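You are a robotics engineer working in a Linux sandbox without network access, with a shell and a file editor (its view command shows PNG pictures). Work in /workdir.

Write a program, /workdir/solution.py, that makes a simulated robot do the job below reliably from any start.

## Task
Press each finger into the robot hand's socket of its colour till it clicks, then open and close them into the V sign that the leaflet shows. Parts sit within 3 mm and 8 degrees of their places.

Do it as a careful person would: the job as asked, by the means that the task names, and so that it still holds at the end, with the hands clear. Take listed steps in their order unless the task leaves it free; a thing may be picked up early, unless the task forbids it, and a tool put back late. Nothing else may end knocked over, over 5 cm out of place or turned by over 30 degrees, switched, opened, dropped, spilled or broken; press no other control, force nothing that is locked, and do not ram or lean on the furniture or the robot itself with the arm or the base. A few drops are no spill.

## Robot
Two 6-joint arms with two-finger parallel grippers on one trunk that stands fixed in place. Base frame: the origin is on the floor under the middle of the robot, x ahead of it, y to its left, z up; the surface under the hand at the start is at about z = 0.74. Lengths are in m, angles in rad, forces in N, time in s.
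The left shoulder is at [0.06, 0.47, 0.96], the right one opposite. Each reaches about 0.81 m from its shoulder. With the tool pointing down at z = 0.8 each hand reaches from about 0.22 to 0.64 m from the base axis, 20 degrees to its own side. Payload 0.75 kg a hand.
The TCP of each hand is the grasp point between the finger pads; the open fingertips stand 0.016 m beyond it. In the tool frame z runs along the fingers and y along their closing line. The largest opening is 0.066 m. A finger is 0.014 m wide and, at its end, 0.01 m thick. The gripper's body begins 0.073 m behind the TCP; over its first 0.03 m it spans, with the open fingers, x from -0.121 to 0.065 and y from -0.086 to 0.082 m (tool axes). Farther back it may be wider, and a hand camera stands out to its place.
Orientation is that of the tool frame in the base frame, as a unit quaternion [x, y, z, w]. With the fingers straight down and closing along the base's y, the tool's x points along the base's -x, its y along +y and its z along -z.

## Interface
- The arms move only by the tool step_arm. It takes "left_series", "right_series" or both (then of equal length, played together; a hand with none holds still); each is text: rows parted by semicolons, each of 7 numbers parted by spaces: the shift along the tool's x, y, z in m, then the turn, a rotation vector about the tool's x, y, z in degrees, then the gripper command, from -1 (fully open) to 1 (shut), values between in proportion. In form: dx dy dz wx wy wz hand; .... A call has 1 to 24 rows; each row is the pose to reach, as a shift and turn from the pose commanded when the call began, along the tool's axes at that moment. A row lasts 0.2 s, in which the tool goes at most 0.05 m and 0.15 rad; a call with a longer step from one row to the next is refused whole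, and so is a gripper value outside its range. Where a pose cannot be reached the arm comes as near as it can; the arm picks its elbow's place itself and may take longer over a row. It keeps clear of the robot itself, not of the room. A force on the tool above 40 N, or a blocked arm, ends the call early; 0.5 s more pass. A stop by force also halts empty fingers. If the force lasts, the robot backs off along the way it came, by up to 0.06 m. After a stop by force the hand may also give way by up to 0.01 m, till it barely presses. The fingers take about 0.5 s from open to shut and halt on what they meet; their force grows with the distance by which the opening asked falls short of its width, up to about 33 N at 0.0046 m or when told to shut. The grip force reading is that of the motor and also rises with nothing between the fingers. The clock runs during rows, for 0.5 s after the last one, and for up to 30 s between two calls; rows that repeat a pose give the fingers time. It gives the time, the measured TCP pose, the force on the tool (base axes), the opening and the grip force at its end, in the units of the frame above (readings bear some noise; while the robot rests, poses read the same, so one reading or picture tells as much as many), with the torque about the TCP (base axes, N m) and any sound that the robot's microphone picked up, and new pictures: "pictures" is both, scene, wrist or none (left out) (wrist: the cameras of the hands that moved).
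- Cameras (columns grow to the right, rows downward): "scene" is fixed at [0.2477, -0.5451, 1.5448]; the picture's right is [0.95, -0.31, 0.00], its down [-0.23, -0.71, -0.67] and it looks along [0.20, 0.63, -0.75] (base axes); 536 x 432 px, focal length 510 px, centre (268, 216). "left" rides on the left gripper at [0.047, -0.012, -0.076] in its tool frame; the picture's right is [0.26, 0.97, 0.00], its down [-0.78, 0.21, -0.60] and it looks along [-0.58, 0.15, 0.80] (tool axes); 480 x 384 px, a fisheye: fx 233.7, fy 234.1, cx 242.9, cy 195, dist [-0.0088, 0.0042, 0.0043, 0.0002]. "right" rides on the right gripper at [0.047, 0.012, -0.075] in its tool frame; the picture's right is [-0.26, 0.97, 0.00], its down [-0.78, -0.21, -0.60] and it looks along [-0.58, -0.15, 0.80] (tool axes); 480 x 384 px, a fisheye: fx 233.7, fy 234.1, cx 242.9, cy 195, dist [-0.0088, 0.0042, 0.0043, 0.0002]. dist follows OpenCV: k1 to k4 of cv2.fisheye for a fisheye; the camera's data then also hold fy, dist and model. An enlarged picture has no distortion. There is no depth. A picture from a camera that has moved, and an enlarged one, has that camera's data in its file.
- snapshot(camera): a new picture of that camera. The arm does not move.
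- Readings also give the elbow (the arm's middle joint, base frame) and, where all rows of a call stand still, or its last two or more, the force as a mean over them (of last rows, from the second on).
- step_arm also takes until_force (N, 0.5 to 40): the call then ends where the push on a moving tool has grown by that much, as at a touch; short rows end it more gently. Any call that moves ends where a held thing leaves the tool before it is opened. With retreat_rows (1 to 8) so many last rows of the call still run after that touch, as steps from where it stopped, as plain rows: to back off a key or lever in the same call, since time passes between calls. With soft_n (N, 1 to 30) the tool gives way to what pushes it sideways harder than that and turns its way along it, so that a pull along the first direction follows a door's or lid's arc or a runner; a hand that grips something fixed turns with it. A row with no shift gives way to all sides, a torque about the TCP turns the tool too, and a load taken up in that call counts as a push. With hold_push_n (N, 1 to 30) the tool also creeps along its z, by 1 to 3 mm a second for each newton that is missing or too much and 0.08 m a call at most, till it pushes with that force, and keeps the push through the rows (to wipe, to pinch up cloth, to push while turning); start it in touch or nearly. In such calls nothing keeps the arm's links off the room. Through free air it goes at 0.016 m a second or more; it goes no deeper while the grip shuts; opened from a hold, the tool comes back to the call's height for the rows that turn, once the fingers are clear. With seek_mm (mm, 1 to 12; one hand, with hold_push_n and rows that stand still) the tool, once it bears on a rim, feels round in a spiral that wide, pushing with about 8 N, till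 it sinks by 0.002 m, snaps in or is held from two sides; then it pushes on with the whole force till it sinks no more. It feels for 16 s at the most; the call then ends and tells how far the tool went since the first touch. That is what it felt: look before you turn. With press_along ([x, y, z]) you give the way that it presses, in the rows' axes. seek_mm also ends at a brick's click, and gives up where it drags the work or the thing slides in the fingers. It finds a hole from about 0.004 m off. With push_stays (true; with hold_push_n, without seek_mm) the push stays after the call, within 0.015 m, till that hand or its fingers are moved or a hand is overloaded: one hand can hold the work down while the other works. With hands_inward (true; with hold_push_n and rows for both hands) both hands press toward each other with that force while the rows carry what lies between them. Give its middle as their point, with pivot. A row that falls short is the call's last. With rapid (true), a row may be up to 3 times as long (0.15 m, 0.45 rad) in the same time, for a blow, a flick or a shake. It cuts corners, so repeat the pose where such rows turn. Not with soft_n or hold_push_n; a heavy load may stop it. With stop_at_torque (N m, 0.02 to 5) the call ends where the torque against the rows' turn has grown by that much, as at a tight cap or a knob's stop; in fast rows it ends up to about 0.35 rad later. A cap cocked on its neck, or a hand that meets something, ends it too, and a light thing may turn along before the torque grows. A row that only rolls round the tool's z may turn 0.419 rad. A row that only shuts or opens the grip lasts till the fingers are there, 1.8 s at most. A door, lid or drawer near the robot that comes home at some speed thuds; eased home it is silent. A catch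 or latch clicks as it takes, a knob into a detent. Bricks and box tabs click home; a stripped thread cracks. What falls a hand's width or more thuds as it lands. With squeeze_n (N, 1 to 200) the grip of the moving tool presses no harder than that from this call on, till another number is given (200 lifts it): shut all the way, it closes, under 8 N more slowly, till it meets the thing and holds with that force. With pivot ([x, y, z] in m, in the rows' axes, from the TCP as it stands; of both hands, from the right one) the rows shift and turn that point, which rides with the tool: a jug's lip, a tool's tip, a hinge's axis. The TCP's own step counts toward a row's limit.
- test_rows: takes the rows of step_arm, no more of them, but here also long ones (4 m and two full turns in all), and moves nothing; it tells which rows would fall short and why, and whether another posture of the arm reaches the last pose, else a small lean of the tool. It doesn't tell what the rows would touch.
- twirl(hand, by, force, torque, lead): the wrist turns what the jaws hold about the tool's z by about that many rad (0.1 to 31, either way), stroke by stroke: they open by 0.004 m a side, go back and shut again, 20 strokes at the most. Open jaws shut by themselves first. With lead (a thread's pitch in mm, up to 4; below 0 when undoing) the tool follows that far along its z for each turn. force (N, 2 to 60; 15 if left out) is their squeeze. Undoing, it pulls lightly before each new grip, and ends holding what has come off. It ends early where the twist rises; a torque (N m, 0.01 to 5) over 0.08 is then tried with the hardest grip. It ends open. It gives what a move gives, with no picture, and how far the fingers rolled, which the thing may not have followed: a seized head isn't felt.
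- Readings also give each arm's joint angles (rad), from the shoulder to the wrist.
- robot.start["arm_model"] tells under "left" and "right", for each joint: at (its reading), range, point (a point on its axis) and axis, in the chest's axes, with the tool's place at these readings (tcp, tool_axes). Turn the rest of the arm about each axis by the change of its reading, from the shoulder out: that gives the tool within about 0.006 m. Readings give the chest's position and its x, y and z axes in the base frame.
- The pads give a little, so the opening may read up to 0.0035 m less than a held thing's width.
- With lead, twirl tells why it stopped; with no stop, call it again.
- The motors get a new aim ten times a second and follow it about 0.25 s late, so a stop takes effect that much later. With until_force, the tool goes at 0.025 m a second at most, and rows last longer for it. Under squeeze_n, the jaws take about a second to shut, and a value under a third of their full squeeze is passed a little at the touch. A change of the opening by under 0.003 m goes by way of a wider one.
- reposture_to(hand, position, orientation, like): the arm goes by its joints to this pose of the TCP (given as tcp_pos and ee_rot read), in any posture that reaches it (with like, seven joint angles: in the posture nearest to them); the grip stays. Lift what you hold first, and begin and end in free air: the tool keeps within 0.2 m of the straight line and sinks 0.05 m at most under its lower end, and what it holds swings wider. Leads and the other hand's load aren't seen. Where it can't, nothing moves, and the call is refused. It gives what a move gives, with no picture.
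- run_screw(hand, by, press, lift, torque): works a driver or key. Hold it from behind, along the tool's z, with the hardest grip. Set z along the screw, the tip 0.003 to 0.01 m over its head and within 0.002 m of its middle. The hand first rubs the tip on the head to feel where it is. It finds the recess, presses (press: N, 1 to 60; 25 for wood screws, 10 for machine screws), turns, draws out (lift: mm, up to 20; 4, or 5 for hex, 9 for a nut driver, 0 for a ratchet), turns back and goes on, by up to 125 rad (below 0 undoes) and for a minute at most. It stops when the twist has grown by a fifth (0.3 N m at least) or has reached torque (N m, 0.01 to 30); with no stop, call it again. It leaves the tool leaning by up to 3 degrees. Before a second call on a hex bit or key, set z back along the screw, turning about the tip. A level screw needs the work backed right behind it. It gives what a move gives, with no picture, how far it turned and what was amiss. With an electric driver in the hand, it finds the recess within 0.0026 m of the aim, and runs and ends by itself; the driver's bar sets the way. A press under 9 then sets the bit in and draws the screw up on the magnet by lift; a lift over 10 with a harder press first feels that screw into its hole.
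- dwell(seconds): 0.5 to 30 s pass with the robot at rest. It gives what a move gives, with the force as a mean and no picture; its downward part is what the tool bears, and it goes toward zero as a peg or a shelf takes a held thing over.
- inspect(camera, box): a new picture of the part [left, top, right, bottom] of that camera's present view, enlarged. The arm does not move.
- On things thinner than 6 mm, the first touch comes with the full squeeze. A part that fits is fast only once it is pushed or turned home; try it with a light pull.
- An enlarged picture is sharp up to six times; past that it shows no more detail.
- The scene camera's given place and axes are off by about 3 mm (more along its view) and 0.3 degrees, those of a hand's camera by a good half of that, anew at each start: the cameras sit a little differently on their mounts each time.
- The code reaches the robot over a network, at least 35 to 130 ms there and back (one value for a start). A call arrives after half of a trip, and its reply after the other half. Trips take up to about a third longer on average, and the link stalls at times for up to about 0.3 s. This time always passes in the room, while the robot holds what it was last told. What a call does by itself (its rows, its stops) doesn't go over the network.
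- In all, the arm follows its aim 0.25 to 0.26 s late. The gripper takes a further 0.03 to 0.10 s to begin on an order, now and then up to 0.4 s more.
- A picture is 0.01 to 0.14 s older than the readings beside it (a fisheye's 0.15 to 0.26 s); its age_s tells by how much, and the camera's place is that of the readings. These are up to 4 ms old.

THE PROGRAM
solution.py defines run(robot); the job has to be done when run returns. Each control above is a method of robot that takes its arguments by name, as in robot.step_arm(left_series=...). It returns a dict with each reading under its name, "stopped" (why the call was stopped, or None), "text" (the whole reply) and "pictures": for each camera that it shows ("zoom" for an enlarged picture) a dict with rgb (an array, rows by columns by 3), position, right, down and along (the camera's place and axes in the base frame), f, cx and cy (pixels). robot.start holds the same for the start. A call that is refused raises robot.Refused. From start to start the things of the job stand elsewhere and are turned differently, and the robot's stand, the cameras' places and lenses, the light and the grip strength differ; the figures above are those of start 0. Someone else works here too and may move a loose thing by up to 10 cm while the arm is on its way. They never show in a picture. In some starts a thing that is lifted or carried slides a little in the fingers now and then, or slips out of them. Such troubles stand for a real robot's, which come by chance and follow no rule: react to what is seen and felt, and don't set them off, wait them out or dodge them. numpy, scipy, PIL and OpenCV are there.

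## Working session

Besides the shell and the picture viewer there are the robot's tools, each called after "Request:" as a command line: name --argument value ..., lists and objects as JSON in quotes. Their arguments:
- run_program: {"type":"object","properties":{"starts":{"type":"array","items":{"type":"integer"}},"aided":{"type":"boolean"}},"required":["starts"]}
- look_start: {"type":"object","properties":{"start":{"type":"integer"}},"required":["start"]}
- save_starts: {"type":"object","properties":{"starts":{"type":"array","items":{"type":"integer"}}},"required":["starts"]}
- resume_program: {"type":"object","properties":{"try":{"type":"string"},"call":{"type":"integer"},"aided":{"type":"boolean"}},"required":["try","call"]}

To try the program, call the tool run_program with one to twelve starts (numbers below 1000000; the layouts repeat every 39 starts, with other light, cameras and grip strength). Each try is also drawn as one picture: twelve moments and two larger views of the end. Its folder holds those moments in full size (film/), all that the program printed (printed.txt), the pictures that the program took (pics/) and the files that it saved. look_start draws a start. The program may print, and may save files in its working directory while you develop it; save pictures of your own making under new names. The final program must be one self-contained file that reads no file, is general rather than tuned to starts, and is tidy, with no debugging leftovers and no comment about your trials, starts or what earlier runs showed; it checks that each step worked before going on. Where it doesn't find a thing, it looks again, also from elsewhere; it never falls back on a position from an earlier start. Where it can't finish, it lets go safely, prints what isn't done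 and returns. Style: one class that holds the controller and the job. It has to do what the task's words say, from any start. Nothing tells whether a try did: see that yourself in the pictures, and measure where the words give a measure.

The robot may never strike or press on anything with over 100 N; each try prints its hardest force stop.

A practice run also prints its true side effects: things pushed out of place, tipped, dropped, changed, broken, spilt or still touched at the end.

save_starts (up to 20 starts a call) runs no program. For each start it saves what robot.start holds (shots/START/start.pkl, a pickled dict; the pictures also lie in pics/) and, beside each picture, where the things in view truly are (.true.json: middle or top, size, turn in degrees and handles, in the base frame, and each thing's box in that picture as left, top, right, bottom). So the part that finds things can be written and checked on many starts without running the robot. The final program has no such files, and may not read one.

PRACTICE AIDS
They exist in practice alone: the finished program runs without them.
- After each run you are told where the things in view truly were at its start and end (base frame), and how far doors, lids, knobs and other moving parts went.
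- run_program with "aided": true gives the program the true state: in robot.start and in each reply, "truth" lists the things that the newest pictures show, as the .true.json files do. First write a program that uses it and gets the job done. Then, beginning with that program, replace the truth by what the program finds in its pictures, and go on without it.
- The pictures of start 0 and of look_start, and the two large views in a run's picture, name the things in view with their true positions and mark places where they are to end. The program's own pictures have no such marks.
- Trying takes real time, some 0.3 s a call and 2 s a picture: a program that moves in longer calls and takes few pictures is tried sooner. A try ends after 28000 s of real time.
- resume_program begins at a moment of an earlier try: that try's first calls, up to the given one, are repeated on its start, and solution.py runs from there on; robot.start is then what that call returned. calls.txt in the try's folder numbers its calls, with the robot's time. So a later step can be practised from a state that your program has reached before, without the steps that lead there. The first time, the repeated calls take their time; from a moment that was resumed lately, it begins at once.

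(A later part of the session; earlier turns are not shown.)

```bash
cd /workdir; cat src/d_vision.py src/e_arm.py
```

```text
# ---------------------------------------------------------------- matching shapes to pictures

GREY = np.ones(3) / 3
TINTS = {RED: (1, -0.5, -0.5), ORANGE: (1, -0.15, -0.85), YELLOW: (0.55, 0.45, -1), GREEN: (-0.65, 1, -0.35),
         BLUE: (-0.8, -0.2, 1)}
CHANNELS = np.array([TINTS.get(tone, GREY) for tone in range(9)], np.float32)


def camera_pose(picture):
    u, _, vt = np.linalg.svd(np.column_stack([picture["right"], picture["down"], picture["along"]]))
    T = shift(*picture["position"])
    T[:3, :3] = u @ vt
    return T


def project(picture, points):
    """Pixel positions of points given in the camera's frame."""
    flat, depth = points[..., :2], points[..., 2:]
    if picture.get("model") == "fisheye":
        angle = np.arctan2(np.linalg.norm(flat, axis=-1, keepdims=True), depth)
        ideal = unit(flat) * angle * np.polyval([*picture["dist"][::-1], 1], angle ** 2)
    else:
        ideal = flat / np.maximum(depth, 1e-4)
    return ideal * [picture["f"], picture.get("fy", picture["f"])] + [picture["cx"] - 0.5, picture["cy"] - 0.5]


def first_hit(scene, rays, skip=None, grow=None):
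    """Range and tone of the first solid that each unit ray from the camera meets. scene: (body, pose) pairs."""
    reach, tone = np.full(len(rays), np.inf), np.full(len(rays), UNKNOWN)
    for b, (thing, T) in enumerate(scene):
        eye, local = inv(T)[:3, 3], rays @ T[:3, :3]
        margin = grow[b] if grow else 0.0
        for i, s in enumerate(thing.solids):
            to = s.middle - eye
            near = to @ to - (local @ to) ** 2 < (s.radius + 2 * margin) ** 2
            if skip is not None:
                near &= (skip[0] != b) | (skip[1] != i)
            near = np.flatnonzero(near)
            rate = local[near] @ s.planes[:, :3].T
            t = (margin - s.planes[:, :3] @ eye - s.planes[:, 3]) / np.where(np.abs(rate) < 1e-9, 1e-9, rate)
            enter = np.where(rate < 0, t, -np.inf).max(1, initial=-np.inf)
            leave = np.where(rate >= 0, t, np.inf).min(1, initial=np.inf)
            hit = (enter < leave) & (leave > 0) & (enter < reach[near])
            reach[near[hit]], tone[near[hit]] = enter[hit], s.tone
    return reach, tone


def visible_edges(picture, scene, blockers=(), most=900):
    """Samples of the scene's edges that the picture should show, each with the contrast to expect across it."""
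    rows = []
    for b, (thing, T) in enumerate(scene):
        view = unit(inv(T)[:3, 3] - thing.point)
        f1, f2 = (thing.n1 * view).sum(1), (thing.n2 * view).sum(1)
        rim = (f1 * f2 < 0) & ~thing.drawn
        crease = thing.sharp & ~thing.drawn & (np.minimum(f1, f2) > 0.15) & ((thing.n1 * thing.n2).sum(1) < 0.8)
        i = np.flatnonzero(rim | crease | thing.drawn & (f1 > 0.2))
        outward = np.where(thing.drawn[i, None], thing.n2[i], thing.n1[i] + thing.n2[i])
        rows.append(np.c_[thing.point[i], carry(T, thing.point[i]), thing.direction[i] @ T[:3, :3].T,
                          outward @ T[:3, :3].T, thing.length[i], np.full(len(i), b), thing.owner[i], thing.inside[i],
                          thing.outside[i], rim[i], crease[i]])
    t = np.vstack(rows)
    pixel = project(picture, t[:, 3:6])
    height, width = picture["rgb"].shape[:2]
    keep = np.flatnonzero((t[:, 5] > 0.01) & (pixel > 3).all(1) & (pixel < [width - 4, height - 4]).all(1))
    keep = keep[::max(1, len(keep) // (2 * most))]
    t, pixel = t[keep], pixel[keep]
    point, link, owner = t[:, 3:6], t[:, 13].astype(int), t[:, 14].astype(int)
    inside, outside, rim, crease = t[:, 15].astype(int), t[:, 16].astype(int), t[:, 17] > 0, t[:, 18] > 0
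    ray, distance = unit(point), np.linalg.norm(point, axis=1)
    across = unit(np.cross(ray, t[:, 6:9]))
    across *= np.where((across * t[:, 9:12]).sum(1) < 0, -1, 1)[:, None]
    step = np.maximum(0.4 * MM, distance / picture["f"])[:, None]
    beyond, tone = first_hit(scene, unit(point + step * across), (link, owner))
    within, _ = first_hit(scene, unit(point - step * across), (link, owner))
    seen = within > distance - 1.0 * MM
    outside = np.where(rim, tone, np.where(crease, inside, outside))
    seen &= ~(rim & (outside == inside) & ((beyond < distance + 3 * MM) | (inside != WHITE)))
    if blockers:
        screen, _ = first_hit(blockers, ray, grow=[1.0 * MM] * len(blockers))
        seen &= screen > distance - 1.5 * MM
        outside = np.where(rim & (screen < beyond), BLACK, outside)
        seen &= (inside != BLACK) | ~np.isfinite(screen)
    tangent = project(picture, point + 0.1 * MM * t[:, 6:9]) - pixel
    normal = unit(tangent[:, ::-1] * [1, -1])
    normal *= np.where((normal * (project(picture, point + 0.1 * MM * across) - pixel)).sum(1) < 0, -1, 1)[:, None]

    tinted_in, tinted_out = np.isin(inside, list(TINTS)), np.isin(outside, list(TINTS))
    channel = np.where(tinted_in, inside, np.where(tinted_out, outside, WHITE))
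    rise = np.select([tinted_in, tinted_out, inside == outside, np.isin(inside, (BLACK, SHADE)), outside == BLACK],
                     [-1, 1, 0, 1, -1], 0)
    trust = np.select([tinted_in | tinted_out, rise != 0, outside == UNKNOWN], [2.0, 1.0, 0.6], 0.4)
    weight = trust * t[:, 12] * np.linalg.norm(tangent, axis=1) / (0.1 * MM)
    i = np.flatnonzero(seen & (weight > 0))
    return SimpleNamespace(local=t[i, :3], link=link[i], pixel=pixel[i], normal=normal[i], channel=channel[i],
                           rise=rise[i], weight=weight[i])


def gradients(picture, blur):
    """Gradient of each tone's channel; a clear step gives about 1 or more."""
    cache = picture.setdefault("gradients", {})
    if blur not in cache:
        rgb = cv2.GaussianBlur(picture["rgb"].astype(np.float32), (0, 0), blur)
        level = 0.5 * cv2.dilate(rgb.max(2), np.ones((7, 7))) + 0.25 * np.percentile(rgb, 95) + 5
        gain = (16 * np.hypot(blur, 0.8) / level)[..., None]
        cache[blur] = [cv2.Sobel(rgb, cv2.CV_32F, dx, 1 - dx, scale=1 / 8) @ CHANNELS.T * gain for dx in (1, 0)]
    return cache[blur]


def contrast(gx, gy, nx, ny, rise):
    """How well a gradient shows an edge with this normal; rise is the sign to expect, or 0 for either."""
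    over, askew = gx * nx + gy * ny, np.abs(gx * ny - gy * nx)
    return np.maximum(np.where(rise == 0, np.abs(over), over * rise) - 0.7 * askew, 0)


def nearest_edges(picture, edges, span):
    """How far along its normal each sample finds its edge, and how sure that is."""
    steps = np.linspace(-span, span, 2 * int(min(2 * span, 14)) + 1)
    at = edges.pixel[:, None] + steps[:, None] * edges.normal[:, None]
    u, v = np.clip(at, 0, np.array(picture["rgb"].shape[1::-1]) - 1.001).transpose(2, 0, 1)
    i, j, channel = v.astype(int), u.astype(int), edges.channel[:, None]
    a, b = v - i, u - j
    gx, gy = [(g[i, j, channel] * (1 - b) + g[i, j + 1, channel] * b) * (1 - a)
              + (g[i + 1, j, channel] * (1 - b) + g[i + 1, j + 1, channel] * b) * a
              for g in gradients(picture, 0.7 if span < 6 else 1.5)]
    value = contrast(gx, gy, edges.normal[:, :1], edges.normal[:, 1:], edges.rise[:, None])
    left, mid, right = value[:, :-2], value[:, 1:-1], value[:, 2:]
    strength = mid / (mid + 0.6) * (mid > left) * (mid >= right)
    i, k = np.arange(len(mid)), np.argmax(strength * np.exp(-0.8 * (steps[1:-1] / span) ** 2), 1)
    fine = 0.5 * (right - left)[i, k] / np.maximum((2 * mid - left - right)[i, k], 1e-6)
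    return steps[k + 1] + np.clip(fine, -0.5, 0.5) * (steps[1] - steps[0]), strength[i, k]


def linearised(view, edges, x):
    """Pixel positions of the edge samples at parameters x, and their derivatives."""
    def pixels(parameters):
        poses = np.array([T for _, T in view.build(parameters)])[edges.link]
        return project(view.picture, np.einsum("nij,nj->ni", poses[:, :3, :3], edges.local) + poses[:, :3, 3])

    at = pixels(x)
    return at, np.stack([pixels(x + d) - at for d in 1e-3 * np.eye(len(x))], 2) * 1e3


def guesses(view, count, stride=3):
    """The likeliest parameters, by trying many turns of the shapes at every slide across the picture."""
    chance, size = np.random.default_rng(0), view.size
    edges = visible_edges(view.picture, view.build(np.zeros(size)), view.blockers(np.zeros(size)))
    if len(edges.weight) < 10:
        return []
    total = np.cumsum(edges.weight)
    some = np.searchsorted(total, np.linspace(0, total[-1], 242)[1:-1])
    edges = SimpleNamespace(**{key: value[some] for key, value in vars(edges).items()})
    at, J = linearised(view, edges, np.zeros(size))
    mean = J.mean(0)
    slide_to_x = mean.T @ np.linalg.inv(mean @ mean.T + 1e-6 * np.eye(2))
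    reach = int(np.clip(2.8 * np.linalg.norm(mean, 2), 2 * stride, 100) / stride)
    slides = stride * (np.moveaxis(np.indices((2 * reach + 1,) * 2)[::-1], 0, 2) - reach)

    direction = np.round(np.arctan2(edges.normal[:, 1], edges.normal[:, 0]) / (np.pi / 8)).astype(int)
    kinds, kind = np.unique(np.c_[edges.channel, edges.rise, direction], axis=0, return_inverse=True)
    gx, gy = [g[::stride, ::stride] for g in gradients(view.picture, 0.75 * stride)]
    maps = np.array([contrast(gx[..., c], gy[..., c], np.cos(d * np.pi / 8), np.sin(d * np.pi / 8), r) for c, r, d in kinds])
    maps = np.pad(maps / (maps + 0.6), [(0, 0), (2 * reach,) * 2, (2 * reach,) * 2], constant_values=0.1).astype(np.float32)
    windows = np.lib.stride_tricks.sliding_window_view(maps, slides.shape[:2], (1, 2))

    def tried(x):
        x = x - slide_to_x @ mean @ x
        u, v = np.clip(np.round((at + J @ x) / stride).astype(int) + reach, 0, np.array(windows.shape[2:0:-1]) - 1).T
        slid = x + slides @ slide_to_x.T
        score = windows[kind.ravel(), v, u].mean(0) * np.exp(-0.01 * (slid ** 2).sum(2))
        return score.max(), slid.reshape(-1, size)[score.argmax()]

    trials = [tried(x) for x in chance.normal(0, 1, (250, size)) * np.linspace(0, 1.5, 250)[:, None] ** 0.3]
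    for jitter in (0.5, 0.25):
        trials = sorted(trials, key=lambda trial: -trial[0])[:12]
        trials += [tried(x + chance.normal(0, jitter, size)) for _, x in trials for _ in range(10)]
    found = []
    for _, x in sorted(trials, key=lambda trial: -trial[0]):
        if len(found) < count and all(np.linalg.norm(J @ (x - other), axis=1).mean() > 2 * stride for other in found):
            found.append(x)
    return found


def refine(views, x):
    """Moves the parameters till the shapes' edges lie on the pictures'. Tells how much of each body's edges was found."""
    for stage, reach in enumerate((9, 9, 6, 6, 4, 3, 2.5, 2.5)):
        if stage in (0, 2, 5):
            samples = [visible_edges(view.picture, view.build(x), view.blockers(x)) for view in views]
        rows = []
        for view, edges in zip(views, samples):
            edges.pixel, J = linearised(view, edges, x)
            rows.append((np.einsum("nij,ni->nj", J, edges.normal), *nearest_edges(view.picture, edges, reach), edges.weight, edges.link))
        J, gap, strength, weight, link = map(np.concatenate, zip(*rows))
        move = np.zeros(len(x))
        for _ in range(4):
            w = weight * strength / 8 / (1 + ((gap - J @ move) / (0.3 * reach)) ** 2) ** 2
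            H = J.T * w @ J + np.eye(len(x))
            move = np.linalg.solve(H, J.T @ (w * gap) - (stage >= 5) * x / (1 + x ** 2 / 4))
        x = x + move
    found = weight * ((np.abs(gap - J @ move) < 1.2) & (strength > 0.25))
    share = found.sum() / (weight.sum() + 10)
    return SimpleNamespace(x=x, error=np.sqrt(np.diag(np.linalg.inv(H))), share=share, link=link, weight=weight, found=found,
                           score=np.sqrt(share * found.sum()) * np.exp(-0.01 * x @ x))


def fit(views, search):
    """Fits the views' common parameters, each of which is expected within about 1 of 0.

    A view has a picture, build(parameters) and blockers(parameters), which give (body, pose in the camera's
    frame) pairs: of what is to be matched, and of what may hide it.
    """
    starts = [np.zeros(views[0].size)] + [x for view in views if search for x in guesses(view, 4 // len(views))]
    return max((refine(views, x) for x in starts), key=lambda result: result.score)


def camera_mount(picture, tool, opening):
    """A wrist camera's true pose in its tool's frame, from where it shows the jaws."""
    def mount(x):
        return shift(*1.7 * MM * x) @ inv(tool) @ camera_pose(picture)

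    tip = body(JAW_TIP)
    view = SimpleNamespace(picture=picture, build=lambda x: jaws(inv(mount(x)), opening, tip), blockers=lambda x: [], size=3)
    return mount(fit([view], True).x)


def in_view(lens, camera, points, blockers, depth=0.0):
    """Which points a camera at this pose has in its picture, at most a depth behind the blockers' surfaces."""
    points, blockers = carry(inv(camera), points), [(thing, inv(camera) @ T) for thing, T in blockers]
    pixel = project(lens, points)
    inside = ((pixel > 15) & (pixel < np.array(lens["rgb"].shape[1::-1]) - 15)).all(1)
    return inside & (first_hit(blockers, unit(points))[0] > np.linalg.norm(points, axis=1) - depth)


def sampler(picture):
    """A function that gives the picture's tint and brightness at points in its camera's frame; both are 0 outside it."""
    def sample(points):
        pixels = np.clip(project(picture, points.astype(np.float32)) + 1.5, 0, np.array(value.shape[::-1]) - 1).astype(int)
        return tints[pixels[..., 1], pixels[..., 0]], value[pixels[..., 1], pixels[..., 0]]

    rgb = np.pad(cv2.GaussianBlur(picture["rgb"].astype(np.float32), (0, 0), 0.8), [(1, 1), (1, 1), (0, 0)])
    hue, purity, value = cv2.split(cv2.cvtColor(rgb, cv2.COLOR_RGB2HSV))
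    tints = np.array([RED, ORANGE, YELLOW, GREEN, BLUE, RED])[np.digitize(hue, (14, 37, 80, 180, 290))]
    tints *= (purity > 0.45) & (value > 0.25 * np.percentile(value, 90))
    return sample


def patches(picture, camera, tone):
    """The middles of the small patches of a tone that a picture shows, taken to lie just over the table."""
    grid = np.stack(np.broadcast_arrays(*np.ogrid[0.15:0.75:2 * MM, -0.55:0.55:2 * MM], TABLE + 9 * MM), 2)
    tinted = sampler(picture)(carry(inv(camera), grid))[0] == tone
    _, _, stats, middles = cv2.connectedComponentsWithStats(tinted.astype(np.uint8))
    return [grid[int(i), int(j)] for (j, i), area in zip(middles, stats[:, cv2.CC_STAT_AREA]) if 12 < area < 400]


def sweep(picture, camera, things, places, count, step):
    """The likeliest poses of (body, pose) pairs near these places: where the picture has all their tones, and table round them."""
    chance, view, sample = np.random.default_rng(0), inv(camera), sampler(picture)
    cloud = chance.choice(np.vstack([carry(T, thing.point) for thing, T in things]), 400) + chance.normal(0, 8 * MM, (400, 3))
    slides = step * np.array(list(itertools.product(np.arange(-4.5, 5), np.arange(-4.5, 5), [0])))
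    trials = []
    for place in places:
        rays = unit(carry(view @ place, cloud))
        reach, tone = first_hit([(thing, view @ place @ T) for thing, T in things], rays)
        reach = np.where(np.isfinite(reach), reach, (camera[2, 3] - TABLE) / np.maximum(-rays @ camera[2, :3], 0.1))
        tint, value = sample(rays * reach[:, None] + (slides @ camera[:3, :3])[:, None])
        level = value / (np.percentile(value[:, tone == UNKNOWN], 60, axis=1, keepdims=True) + 1)
        seen = np.select([tint > 0, level == 0, level < 0.5, level > 1.08], [tint, SHADE, BLACK, WHITE], UNKNOWN)
        member = np.eye(9)[tone]
        weight = member.sum(0) ** 0.3
        match = np.log(0.1 + (seen == tone) @ member / (member.sum(0) + 1)) @ weight / weight.sum()
        trials.append((match.max(), shift(*slides[match.argmax()]) @ place))
    found = []
    for _, T in sorted(trials, key=lambda trial: -trial[0]):
        if len(found) < count and all(np.any(np.array(apart(T, other)) > (0.04, 0.4)) for other in found):
            found.append(T)
    return found

# ---------------------------------------------------------------- arm kinematics

def arm_geometry(model, chest):
    """Link lengths, joint senses and ranges of a waist-shoulder-elbow arm with a three-axis wrist."""
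    real = [0, 1, 3, 4, 5, 6]
    shoulder, elbow, wrist = np.array(model["point"])[[1, 3, 5]]
    sense = np.sign(model["axis"][0][2])
    upper = np.linalg.norm(elbow - shoulder)
    return SimpleNamespace(real=real, shoulder=shoulder + chest, upper=upper, fore=np.linalg.norm(wrist - elbow),
                           tool=np.linalg.norm(model["tcp"] - wrist), sense=np.array([sense, 1, 1, sense, 1, sense]),
                           crook=np.arccos((elbow - shoulder)[2] / upper) - model["at"][1],
                           limits=np.array(model["range"])[real])


def links(arm, joints):
    """Poses of shoulder, elbow, wrist (before its roll) and tool."""
    q = joints * arm.sense
    shoulder = pose(Z * q[0], arm.shoulder) @ pose(Y * (q[1] + arm.crook))
    elbow = shoulder @ pose(Y * (q[2] - arm.crook), Z * arm.upper)
    wrist = elbow @ pose(Z * q[3], Z * arm.fore) @ pose(Y * q[4])
    return shoulder, elbow, wrist, wrist @ pose(Z * q[5], Z * arm.tool)


def posture(arm, T):
    """Joint angles, elbow up and wrist bent forward, that put the tool at T (one pose or an array of them)."""
    wrist = T[..., :3, 3] - arm.tool * T[..., :3, 2] - arm.shoulder
    span = np.linalg.norm(wrist, axis=-1)
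    bend = np.arccos(np.clip((span ** 2 - arm.upper ** 2 - arm.fore ** 2) / (2 * arm.upper * arm.fore), -1, 1))
    lean = np.arccos(wrist[..., 2] / span) - np.arctan2(arm.fore * np.sin(bend), arm.upper + arm.fore * np.cos(bend))
    waist = np.arctan2(wrist[..., 1], wrist[..., 0])
    cw, sw, cp, sp = np.cos(waist), np.sin(waist), np.cos(lean + bend), np.sin(lean + bend)
    x, y, z = np.moveaxis(T[..., :3, :3], (-2, -1), (0, 1))
    R = np.array([cp * (cw * x + sw * y) - sp * z, cw * y - sw * x, sp * (cw * x + sw * y) + cp * z])
    return arm.sense * np.stack([waist, lean - arm.crook, bend + arm.crook, np.arctan2(R[1, 2], R[0, 2]),
                                 np.arccos(np.clip(R[2, 2], -1, 1)), np.arctan2(R[2, 1], -R[2, 0])], -1)


def strain(arm, joints, spare=0.12):
    """A cost that grows toward the joints' limits, straight joints and the folded elbow, and is infinite close to them."""
    lowest = np.maximum(arm.limits[:, 0], [-np.inf, -np.inf, arm.crook + 0.2, -np.inf, 0.2, -np.inf])
    highest = np.minimum(arm.limits[:, 1], [np.inf, np.inf, 2.75, np.inf, np.inf, np.inf])
    slack = np.minimum(joints - lowest, highest - joints) - spare
    return np.where(slack.min(-1) > 0, 2 * np.exp(-np.abs(slack) / 0.2).sum(-1), np.inf)


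def dead_band(arm, joints):
    """How far each joint's aim can lie below and above its angle before it moves; the shoulder's takes in the sag."""
    wrist = links(arm, joints)[2][:3, 3] - arm.shoulder
    return -0.001 * np.array([2, 7 + 72 * np.hypot(*wrist[:2]), 11, 1, 4, 1.5]), 0.001 * np.array([2, 0, 1, 1, 1.5, 1.5])


def best_way(stops, crowding):
    """Joint angles, one for each row, that lead from the first stop to the second by way of any others; or None.

    A leg costs its rows and their crowding(joints), which is worked out only for legs that promise the best way.
    """
    def leg(a, b):
        return np.linspace(stops[a], stops[b], int(rows[a, b]) + 2)[1:]

    change = np.abs(stops[:, None] - stops)
    rows = np.maximum(change @ (0.55, 0.55, 0.42, 0.15, 0.22, 0.06) / 0.04, change.sum(2) / 0.13)
    cost, known = 1 + 1.6 * rows, set()
    for _ in range(1500):
        previous, way = dijkstra(cost, indices=1, return_predecessors=True)[1], [0]
        while way[-1] > 1 or len(way) == 1:
            way.append(previous[way[-1]])
        if way[-1] < 0:
            break
        legs = list(zip(way, way[1:]))
        if known.issuperset(legs):
            return np.vstack([leg(a, b) for a, b in legs])
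        for a, b in set(legs) - known:
            total = 1 + rows[a, b]
            for joints in leg(a, b):
                total += crowding(joints) if np.isfinite(total) else 0
            cost[a, b] = cost[b, a] = total
            known.update({(a, b), (b, a)})
    return None
```

```bash
cd /workdir; cat src/f_room.py src/g_grips.py src/m_job.py
```

```text
# ---------------------------------------------------------------- keeping clear
# A box is a 4 x 4 array: its pose above, and in the last row its half sizes and the gap to keep round it.

def boxes(*spans, gap=0.0):
    """Boxes from spans (x0, x1, y0, y1, z0, z1) in mm."""
    spans = np.array(spans, float).reshape(-1, 3, 2) * MM
    out = np.tile(np.eye(4), (len(spans), 1, 1))
    out[:, :3, 3], out[:, 3, :3], out[:, 3, 3] = spans.mean(2), np.abs(np.diff(spans)[..., 0]) / 2, gap * MM
    return out


def moved(T, group, gap=0.0):
    out = group.copy()
    out[:, :3] = T[:3, :3] @ group[:, :3]
    out[:, :3, 3] += T[:3, 3]
    out[:, 3, 3] += gap * MM
    return out


def clearance(A, B, enough=0.04):
    """The least spare distance between two groups of boxes, by separating axes; at most enough."""
    reach = [np.linalg.norm(group[:, 3, :3], axis=1) + group[:, 3, 3] for group in (A, B)]
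    offset = B[None, :, :3, 3] - A[:, None, :3, 3]
    i, j = np.nonzero((offset ** 2).sum(2) < (reach[0][:, None] + reach[1] + enough) ** 2)
    if not len(i):
        return enough
    a, b, back = A[i, 3, :3], B[j, 3, :3], A[i, :3, :3].transpose(0, 2, 1)
    R, t = back @ B[j, :3, :3], back @ offset[i, j, :, None]
    size, m, n = np.abs(R), [1, 2, 0], [2, 0, 1]
    faces_a = np.abs(t[..., 0]) - a - (size * b[:, None]).sum(2)
    faces_b = np.abs((t * R).sum(1)) - b - (size * a[..., None]).sum(1)
    edges = (np.abs(t[:, n] * R[:, m] - t[:, m] * R[:, n]) - a[:, m, None] * size[:, n] - a[:, n, None] * size[:, m]
             - b[:, None, m] * size[:, :, n] - b[:, None, n] * size[:, :, m])
    edges = np.where(size < 0.999, edges / np.sqrt(np.maximum(1 - R ** 2, 1e-6)), -np.inf)
    gaps = np.c_[faces_a, faces_b, edges.reshape(-1, 9)].max(1) - A[i, 3, 3] - B[j, 3, 3]
    return min(gaps.min(), enough)


def unpierced(poses, group, points):
    """Indices of the poses at which a group of unturned boxes has none of the points in it: a quick first test."""
    axes = poses[:, :3, :3].transpose(2, 0, 1)
    local = (axes @ points.T - (axes * poses[:, :3, 3]).sum(2, keepdims=True)).astype(np.float32)
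    free = np.ones(len(poses), bool)
    for box in group.astype(np.float32):
        x, y, z = [np.abs(local[k] - box[k, 3]) < box[3, k] + box[3, 3] for k in range(3)]
        free &= ~(x & y & z).any(1)
    return np.flatnonzero(free)


HAND_BOXES = boxes((-50, 50, -13, 13, -60, 0), (-42, 42, -17, 17, -98, -60), (51, 77, -37, -11, -78, -62),
                   (20, 76, -36, 8, -85, -78), (-34, 34, -34, 34, -140, -98), (-76, 76, -68, 68, -156, -140))
HOLDER_BOXES = boxes((-115, 115, -17, 33, -36, 0))
WRIST_BOXES = boxes((-21, 21, -86, 86, -98, -73), (-32, 32, -86, 86, -106, -96), (28, 65, -24, 24, -100, -73),
                    (-121, -68, -28, 28, -130, -76), (-70, 28, -24, 24, -130, -104), (-38, 38, -38, 38, -220, -130), gap=3)
JAW_BOXES = boxes(*[(-half, half, 0, thick, back, front) for front, back, half, thick in (
    (16, 11, 7.5, 10), (11, 5, 9.5, 10.5), (5, -2, 12, 12), (-2, -9, 14.5, 14), (-9, -17, 17.5, 16), (-17, -26, 20.5, 19.5),
    (-26, -38, 25, 24), (-38, -73, 28, 27))])


def jaw_boxes(opening):
    return np.concatenate([moved(T, JAW_BOXES) for _, T in jaws(np.eye(4), opening)])


@functools.cache
def gripper_boxes(opening):
    return np.concatenate([jaw_boxes(opening), WRIST_BOXES])


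def arm_boxes(arm, joints, carried):
    """The arm's links, with boxes that ride on its tool."""
    shoulder, elbow, _, tool = links(arm, joints)
    return np.concatenate([moved(tool, carried), moved(shoulder, LINK_BOXES), moved(elbow, LINK_BOXES)])


def as_body(group):
    corners = np.array(list(itertools.product((-1, 1), repeat=3)))
    return body(*[solid(carry(box, corners * box[3, :3]) / MM, BLACK, spacing=500) for box in group])


LINK_BOXES = boxes((-38, 38, -38, 38, -20, 320), gap=10)
WRIST, LINK = as_body(WRIST_BOXES), as_body(LINK_BOXES)


def finger_boxes(name, T, bends):
    """One group of boxes for the base and one for each segment."""
    shape = FINGERS[name]
    groups = [np.concatenate([boxes((-8, 8, -8.9, 8.9, 0, 8.7), (-5.8, 5.8, -4.5, 4.5, -14, 0)),
                              moved(shape.hinge, boxes((-9.2, 9.2, -8.2, 8.2, -9, 7)))])]
    groups += [boxes((-9.2, 9.2, -8.2, 8.2, 9, length / MM + 7)) for length in shape.lengths[:-1]]
    groups.append(boxes((-8.8, 8.8, -8.3, 8.3, 9, shape.lengths[-1] / MM - 3)))
    return [moved(S, group) for S, group in zip(segments(name, T, bends), groups)]


# ---------------------------------------------------------------- ways to hold and to push a finger

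SHUT, HELD, OPEN, AJAR, WIDE = 0.0, 15 * MM, 29 * MM, 48 * MM, 66 * MM
BITE = inv(JAW_MIDDLE) @ shift(z=-8 * MM)
DOWN = spin(Y, 180)
CLOSED, SLACK, LIMIT = 86.5, 5, 8
SIGN = {"red": (0, 0), "yellow": (0, 0), "blue": (CLOSED, CLOSED), "green": (CLOSED, CLOSED), "orange": (CLOSED,)}


def backed(T, *distances):
    """Tool poses drawn back along the tool by these distances in mm."""
    return [T @ shift(z=-d * MM) for d in distances]


@functools.cache
def grips(name, bends, short=0):
    """The tool poses, in a finger's frame, at which the jaws can close on it, short mm less deeply than is usual."""
    shape, parts = FINGERS[name], segments(name, np.eye(4), bends)
    last = len(shape.lengths)
    spots = [("knuckle", 0, shape.hinge, X, 0.0), ("collar", 0, shift(z=7 * MM), Y, 1.0)]
    for axis in (X, Y):
        spots.append(("end", last, parts[last] @ shift(z=shape.lengths[-1] - 9 * MM), axis, 0.6 + 0.2 * axis[1]))
        spots.append(("shaft", 1, parts[1] @ shift(z=21 * MM), axis, 0.6 + 0.2 * axis[1]))
    if last > 1:
        spots.append(("knuckle", 1, parts[1] @ shift(z=shape.lengths[0]), X, 0.3))
    else:
        spots.append(("top", 1, parts[1] @ shift(z=shape.lengths[0] - 6 * MM) @ spin(X, 5), X, 1.2))
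    own, found = np.concatenate(finger_boxes(name, np.eye(4), bends)), []
    for (kind, part, spot, axis, cost), tilt in itertools.product(spots, range(0, 360, 10)):
        for flip in (0, 180):
            T = spot @ spin(axis, tilt) @ spin(Z, flip + 90 * axis[0]) @ DOWN @ BITE @ shift(z=-short * MM)
            if clearance(moved(T, gripper_boxes(19.5 * MM)), own, MM) > 0.1 * MM and all(
                    clearance(moved(B, gripper_boxes(OPEN)), own, 3 * MM) > 2 * MM for B in backed(T, 15, 35)):
                found.append(SimpleNamespace(T=T, tilt=tilt, kind=kind, part=part, sideways=axis[0] > 0, cost=cost + np.linalg.norm(spot[:3, 3]) / 0.05))
    return found


def palm_grips(bare):
    """The tool poses, in the hand's frame, at which the jaws can hold its palm: from the side or, while it is bare, from above."""
    spots = [(-33, -52, tilt, 3) for tilt in range(-100, -30, 10)] + [(2, -18, tilt, 0) for tilt in range(-60, 61, 10) if bare]
    return [SimpleNamespace(T=shift(x * MM, 0, z * MM) @ spin(Y, tilt) @ spin(Z, flip) @ DOWN @ BITE, above=not cost,
                            cost=cost + abs(tilt) / 40) for x, z, tilt, cost in spots for flip in (0, 180)]


def squeeze_between(A, B):
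    """A cost for how close two grippers come when one takes a finger over from the other; infinite if too close."""
    if A[:3, 2] @ B[:3, 2] > 0.75 or np.linalg.norm(A[:3, 3] - B[:3, 3]) < 20 * MM:
        return np.inf
    gap = 15 * MM
    for a, b in [(0, 0), (0, 25), (25, 0), (0, 60), (60, 0)]:
        gap = clearance(moved(*backed(A, a), gripper_boxes(OPEN)), moved(*backed(B, b), gripper_boxes(OPEN)), gap)
        if gap < 5 * MM:
            return np.inf
    return 12 * MM / gap - 0.8


def tool_turns(tilts, sides, rolls):
    """Tool orientations that lean from straight down by these angles, to so many sides and with so many rolls."""
    return np.array([spin(Z, side) @ spin(Y, tilt) @ spin(Z, roll - side) @ DOWN for tilt in tilts
                     for side in range(0, 360, 360 // sides if tilt else 360) for roll in range(0, 360, 360 // rolls)])


MEETINGS = (np.array([shift(*at) for at in itertools.product(
    (0.33, 0.38, 0.43), (-0.12, -0.06, 0, 0.06, 0.12), (0.92, 0.98, 1.04, 1.1))])[:, None]
    @ tool_turns((0, 25, 50, 75), 12, 12)).reshape(-1, 4, 4)
WATCH_TURNS = tool_turns((0, 15, 30, 45, 60), 12, 18)
PUSH_TURNS = tool_turns((0, 10, 20, 32, 45, 60, 75), 18, 18)


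@functools.cache
def pinch_holds(sideways, lag):
    """Tool poses round a segment with the jaws on its sides or on its front and back, each with this lag and a cost."""
    rows = [(spin(X if sideways else Y, tilt) @ spin(Z, flip + 90 * sideways) @ spin(X, lean) @ DOWN @ BITE @ shift(aside * MM, 0, -MM),
             lag, (lean / 12) ** 2 + lag / 2 + abs(aside) / 8)
            for tilt, flip, lean, aside in itertools.product(range(0, 360, 10), (0, 180), (0, -10, 10, -20, 20), (0, -4, 4))]
    return [np.array(column) for column in zip(*rows)]


def pinches(name, bends, goal, part):
    """A family of strokes that hold the far end of a segment and take the hinges to the goal.

    at(angles) gives the tool's pose for each stroke in the hand's frame. With one hinge to move, the segment may
    turn between jaws that hold its sides; else the tool turns with it.
    """
    def end(angles):
        return segments(name, shape.socket, angles)[part] @ shift(z=along)

    def at(angles):
        slip = np.tile(np.eye(4), (len(turns), 1, 1))
        slip[:, :3, :3] = Rotation.from_euler("x", lag * sum((bends - angles)[:part]), True).as_matrix()
        return end(angles) @ slip @ turns

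    shape = FINGERS[name]
    last = part == len(shape.lengths)
    along = shape.lengths[part - 1] - 12 * MM * last
    holds = [(True, lag) for lag in ((0.55, 0.8, 1) if part == 1 else (0,))] + [(False, 0)] * last
    turns, lag, cost = map(np.concatenate, zip(*[pinch_holds(*hold) for hold in holds]))
    from_above = (end(bends) @ turns)[:, 2, 2] < 0.2
    turns, lag, cost = turns[from_above], lag[from_above], cost[from_above]
    return SimpleNamespace(at=at, goal=goal, part=part, away=None, opening=np.full(len(turns), OPEN), firm=lag == 0,
                           levers=along * DEG * (np.arange(len(bends)) == part - 1),
                           cost=cost + np.arccos(-at(bends)[:, 2, 2]) / 3)


def pushes(name, bends, goal, part, short):
    """A family of strokes that push a segment, short mm from its far end, with the shut jaws or with one open jaw."""
    shape, sense = FINGERS[name], np.sign(sum((goal - bends)[:part]))
    tips = np.array([[[x, y, z] for y in ys for x, z in ((7, 16), (-7, 16), (10, 8), (-10, 8))]
                     for ys in ((-10, 10), (33, 43), (-43, -33))]) * MM + JAW_MIDDLE[:3, 3]

    def face(angles):
        return segments(name, shape.socket, angles)[part] @ shift(0, sense * 8.3 * MM, shape.lengths[part - 1] - short * MM)

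    turns = PUSH_TURNS[PUSH_TURNS[:, :3, 2] @ face(goal)[:3, 1] * sense < 0.2]
    turn, tip, aside = [index.ravel() for index in np.meshgrid(np.arange(len(turns)), np.arange(3), (0, -5, 5))]
    turns, corners = turns[turn], np.einsum("nij,nkj->nki", turns[turn, :3, :3], tips[tip])

    def at(angles):
        surface, T = face(angles), turns.copy()
        normal = sense * surface[:3, 1]
        height = corners @ normal
        lowest = height.min(1, keepdims=True)
        share = np.exp((lowest - height) / (1.5 * MM))
        touch = np.einsum("nk,nki->ni", share / share.sum(1, keepdims=True), corners)
        T[:, :3, 3] = (surface[:3, 3] + np.outer(aside * MM, surface[:3, 0]) - touch
                       + (touch @ normal - lowest[:, 0])[:, None] * normal)
        return T

    return SimpleNamespace(at=at, goal=goal, part=part, away=lambda angles: sense * face(angles)[:3, 1],
                           opening=np.where(tip, WIDE, SHUT), firm=np.zeros(len(tip), bool),
                           levers=DEG * np.array([max(sum(shape.lengths[k:part]) - short * MM, 0) for k in range(len(bends))]),
                           cost=np.abs(aside) / 10 + np.arccos(-turns[:, 2, 2]) + 0.2 * (tip > 0) + short / 30)


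def stand_off(family, angles):
    """The tool poses that lead away from a stroke's touch: just clear of the finger, then farther back."""
    T = family.at(angles)
    if family.away:
        T = shift(*8 * MM * family.away(angles)) @ T
    return backed(T, 0, 24)


def strokes(name, bends):
    """Families of strokes that take a seated finger nearer to the sign; those that leave more to do cost more.

    Between straight neighbours there is no room for the jaws, so a tip is curled and uncurled with the finger
    leaning half forward.
    """
    def offer(kind, part, goal, cost, *details):
        families.append(kind(name, bends, np.array(goal, float), part, *details))
        families[-1].cost += cost

    families, goal, base, tip = [], SIGN[name], bends[0], bends[-1]
    if len(bends) == 1:
        for short in 12, 22, 32:
            offer(pushes, 1, goal, 0, short)
        offer(pinches, 1, goal, 1)
    elif goal[1] == CLOSED and abs(tip - CLOSED) < (LIMIT if base > 62 else SLACK - 1):
        offer(pushes, 1, (CLOSED, tip), 0, 3)
        offer(pinches, 1, (CLOSED, tip), 1)
    elif goal[1] == CLOSED and base < 25:
        for lean, cost in (70, 0), (50, 0.5):
            offer(pushes, *((2, (lean, tip), cost, 10) if tip < 45 else (1, (lean, tip), cost, 3)))
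    elif goal[1] == CLOSED:
        for lean, curl in itertools.product((30, 40, 50), [CLOSED + 1] + [tip + step for step in (45, 25) if tip + step < 75]):
            offer(pinches, 2, (lean, curl), (CLOSED + 1 - curl) / 20)
        offer(pinches, 1, (45 if base > 62 else 80, tip), 6)
    elif tip < 20:
        for short in 10, 20:
            offer(pushes, 2, goal, 0, short)
        if base > 35:
            offer(pinches, 2, (max(base - 30, 30), 3), 3)
            offer(pinches, 1, (max(base - 40, 30), tip), 3)
    elif base > 65:
        for lean, cost in (45, 0), (55, 0.6):
            offer(pinches, 1, (lean, tip), cost)
    else:
        for lean, curl in itertools.product((40, 50, 60, 70, 85), [8] + [tip - step for step in (45, 25) if tip - step > 12]):
            offer(pinches, 2, (lean, curl), (curl - 8) / 20 + max(lean - 50, 0) / 15)
    return families


# ---------------------------------------------------------------- the job

PASS, EASY, HOPELESS = 2.0, 8.0, 24.0
HANDY, HANDY_TURNS = np.array([0.43, 0.09, TABLE + 156 * MM]), {-90: 0, -60: 0.3, 180: 0.2, -30: 1}
ROOMY = 18 * MM
FOUND, SURE, CLEAR = 0.45, 0.6, 0.7
SLIPPED, GRIPPED = ((1.5, 6, 1.5), (3, 1, 3), (3, 1)), ((0.7, 1.5, 0.7), (0.8, 0.5, 0.8), (2, 0.5))
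SEATED = (0, 0, 5)
ORDERS = [("blue", "yellow", "green", "red", "orange"), ("blue", "yellow", "green", "orange", "red"),
          ("orange", "blue", "yellow", "green", "red")]
CURLED = ("blue", "yellow")
SIDES = ("left", "right")
OTHER = {"left": "right", "right": "left"}
PARKED = {"left": shift(0.3, 0.45, 1.1) @ DOWN, "right": shift(0.3, -0.45, 1.1) @ DOWN}
LOOKOUTS = [shift(*at) @ spin(Y, -tilt) @ DOWN for *at, tilt in (
    (0.35, 0.12, 1.1, 12), (0.4, 0.09, 1.08, 28), (0.3, 0.22, 1.1, 0), (0.3, 0.06, 1.08, 5))]
STANDS = {"hand": SimpleNamespace(body=HAND, boxes=HAND_BOXES, height=156 * MM),
          "holder": SimpleNamespace(body=HOLDER, boxes=HOLDER_BOXES, height=36 * MM)}
BELIEF = {"left": slice(0, 6), "right": slice(6, 12), "hand": slice(12, 15), "holder": slice(15, 18)}


class Setback(Exception):
    """A step did not work out."""


class NoWay(Setback):
    """A step can't be made with things standing as they do."""


def cheapest(options, judge, count=1, leeway=0.0):
    """The count options with the least total of their own cost and judge(option), or within a leeway of the least."""
    found = []
    for option in sorted(options, key=lambda o: o.cost):
        if not np.isfinite(option.cost) or len(found) >= count and option.cost + leeway > found[count - 1].total:
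            break
        option.total = option.cost + judge(option)
        if np.isfinite(option.total):
            found = sorted(found + [option], key=lambda o: o.total)
    return found[:count]


class Job:
    def __init__(self, robot):
        self.robot, self.now = robot, robot.start
        self.arms = {side: arm_geometry(self.now["arm_model"][side], np.array(self.now["chest position"])) for side in SIDES}
        self.lead = {side: np.zeros(6) for side in SIDES}
        self.opening = {side: WIDE for side in SIDES}
        self.frames = {"nowhere": shift(z=-10), **{name: np.eye(4) for name in ("table", *SIDES)}}
        self.fingers = {name: SimpleNamespace(on="holder", T=shape.slot @ spin(X, 3 * (name in CURLED)),
                                              bends=np.full(len(shape.lengths), 85.0 * (name in CURLED))) for name, shape in FINGERS.items()}
        self.room = moved(shift(z=TABLE), boxes((-300, 900, -900, 900, -100, 102), (220, 900, -900, 900, 0, 220)))
        self.belief = np.zeros(18)
        self.doubt = np.diag([0.8, 0.8, 0.8, 3, 2, 4] * 2 + [1] * 6) ** 2 * DEG ** 2
        self.believe("hand", shift(0.45, 0.15), 100, 180)
        self.believe("holder", shift(0.45, -0.15), 100, 180)
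        self.lenses = self.now["pictures"]
        self.mounts = {side: camera_mount(self.lenses[side], self.reading(side), self.now[side + "_grip_width"]) for side in SIDES}
        self.clicked, self.ground, self.shunned = set(), [], []
        self.busy, self.chance = SIDES[0], np.random.default_rng(0)
```

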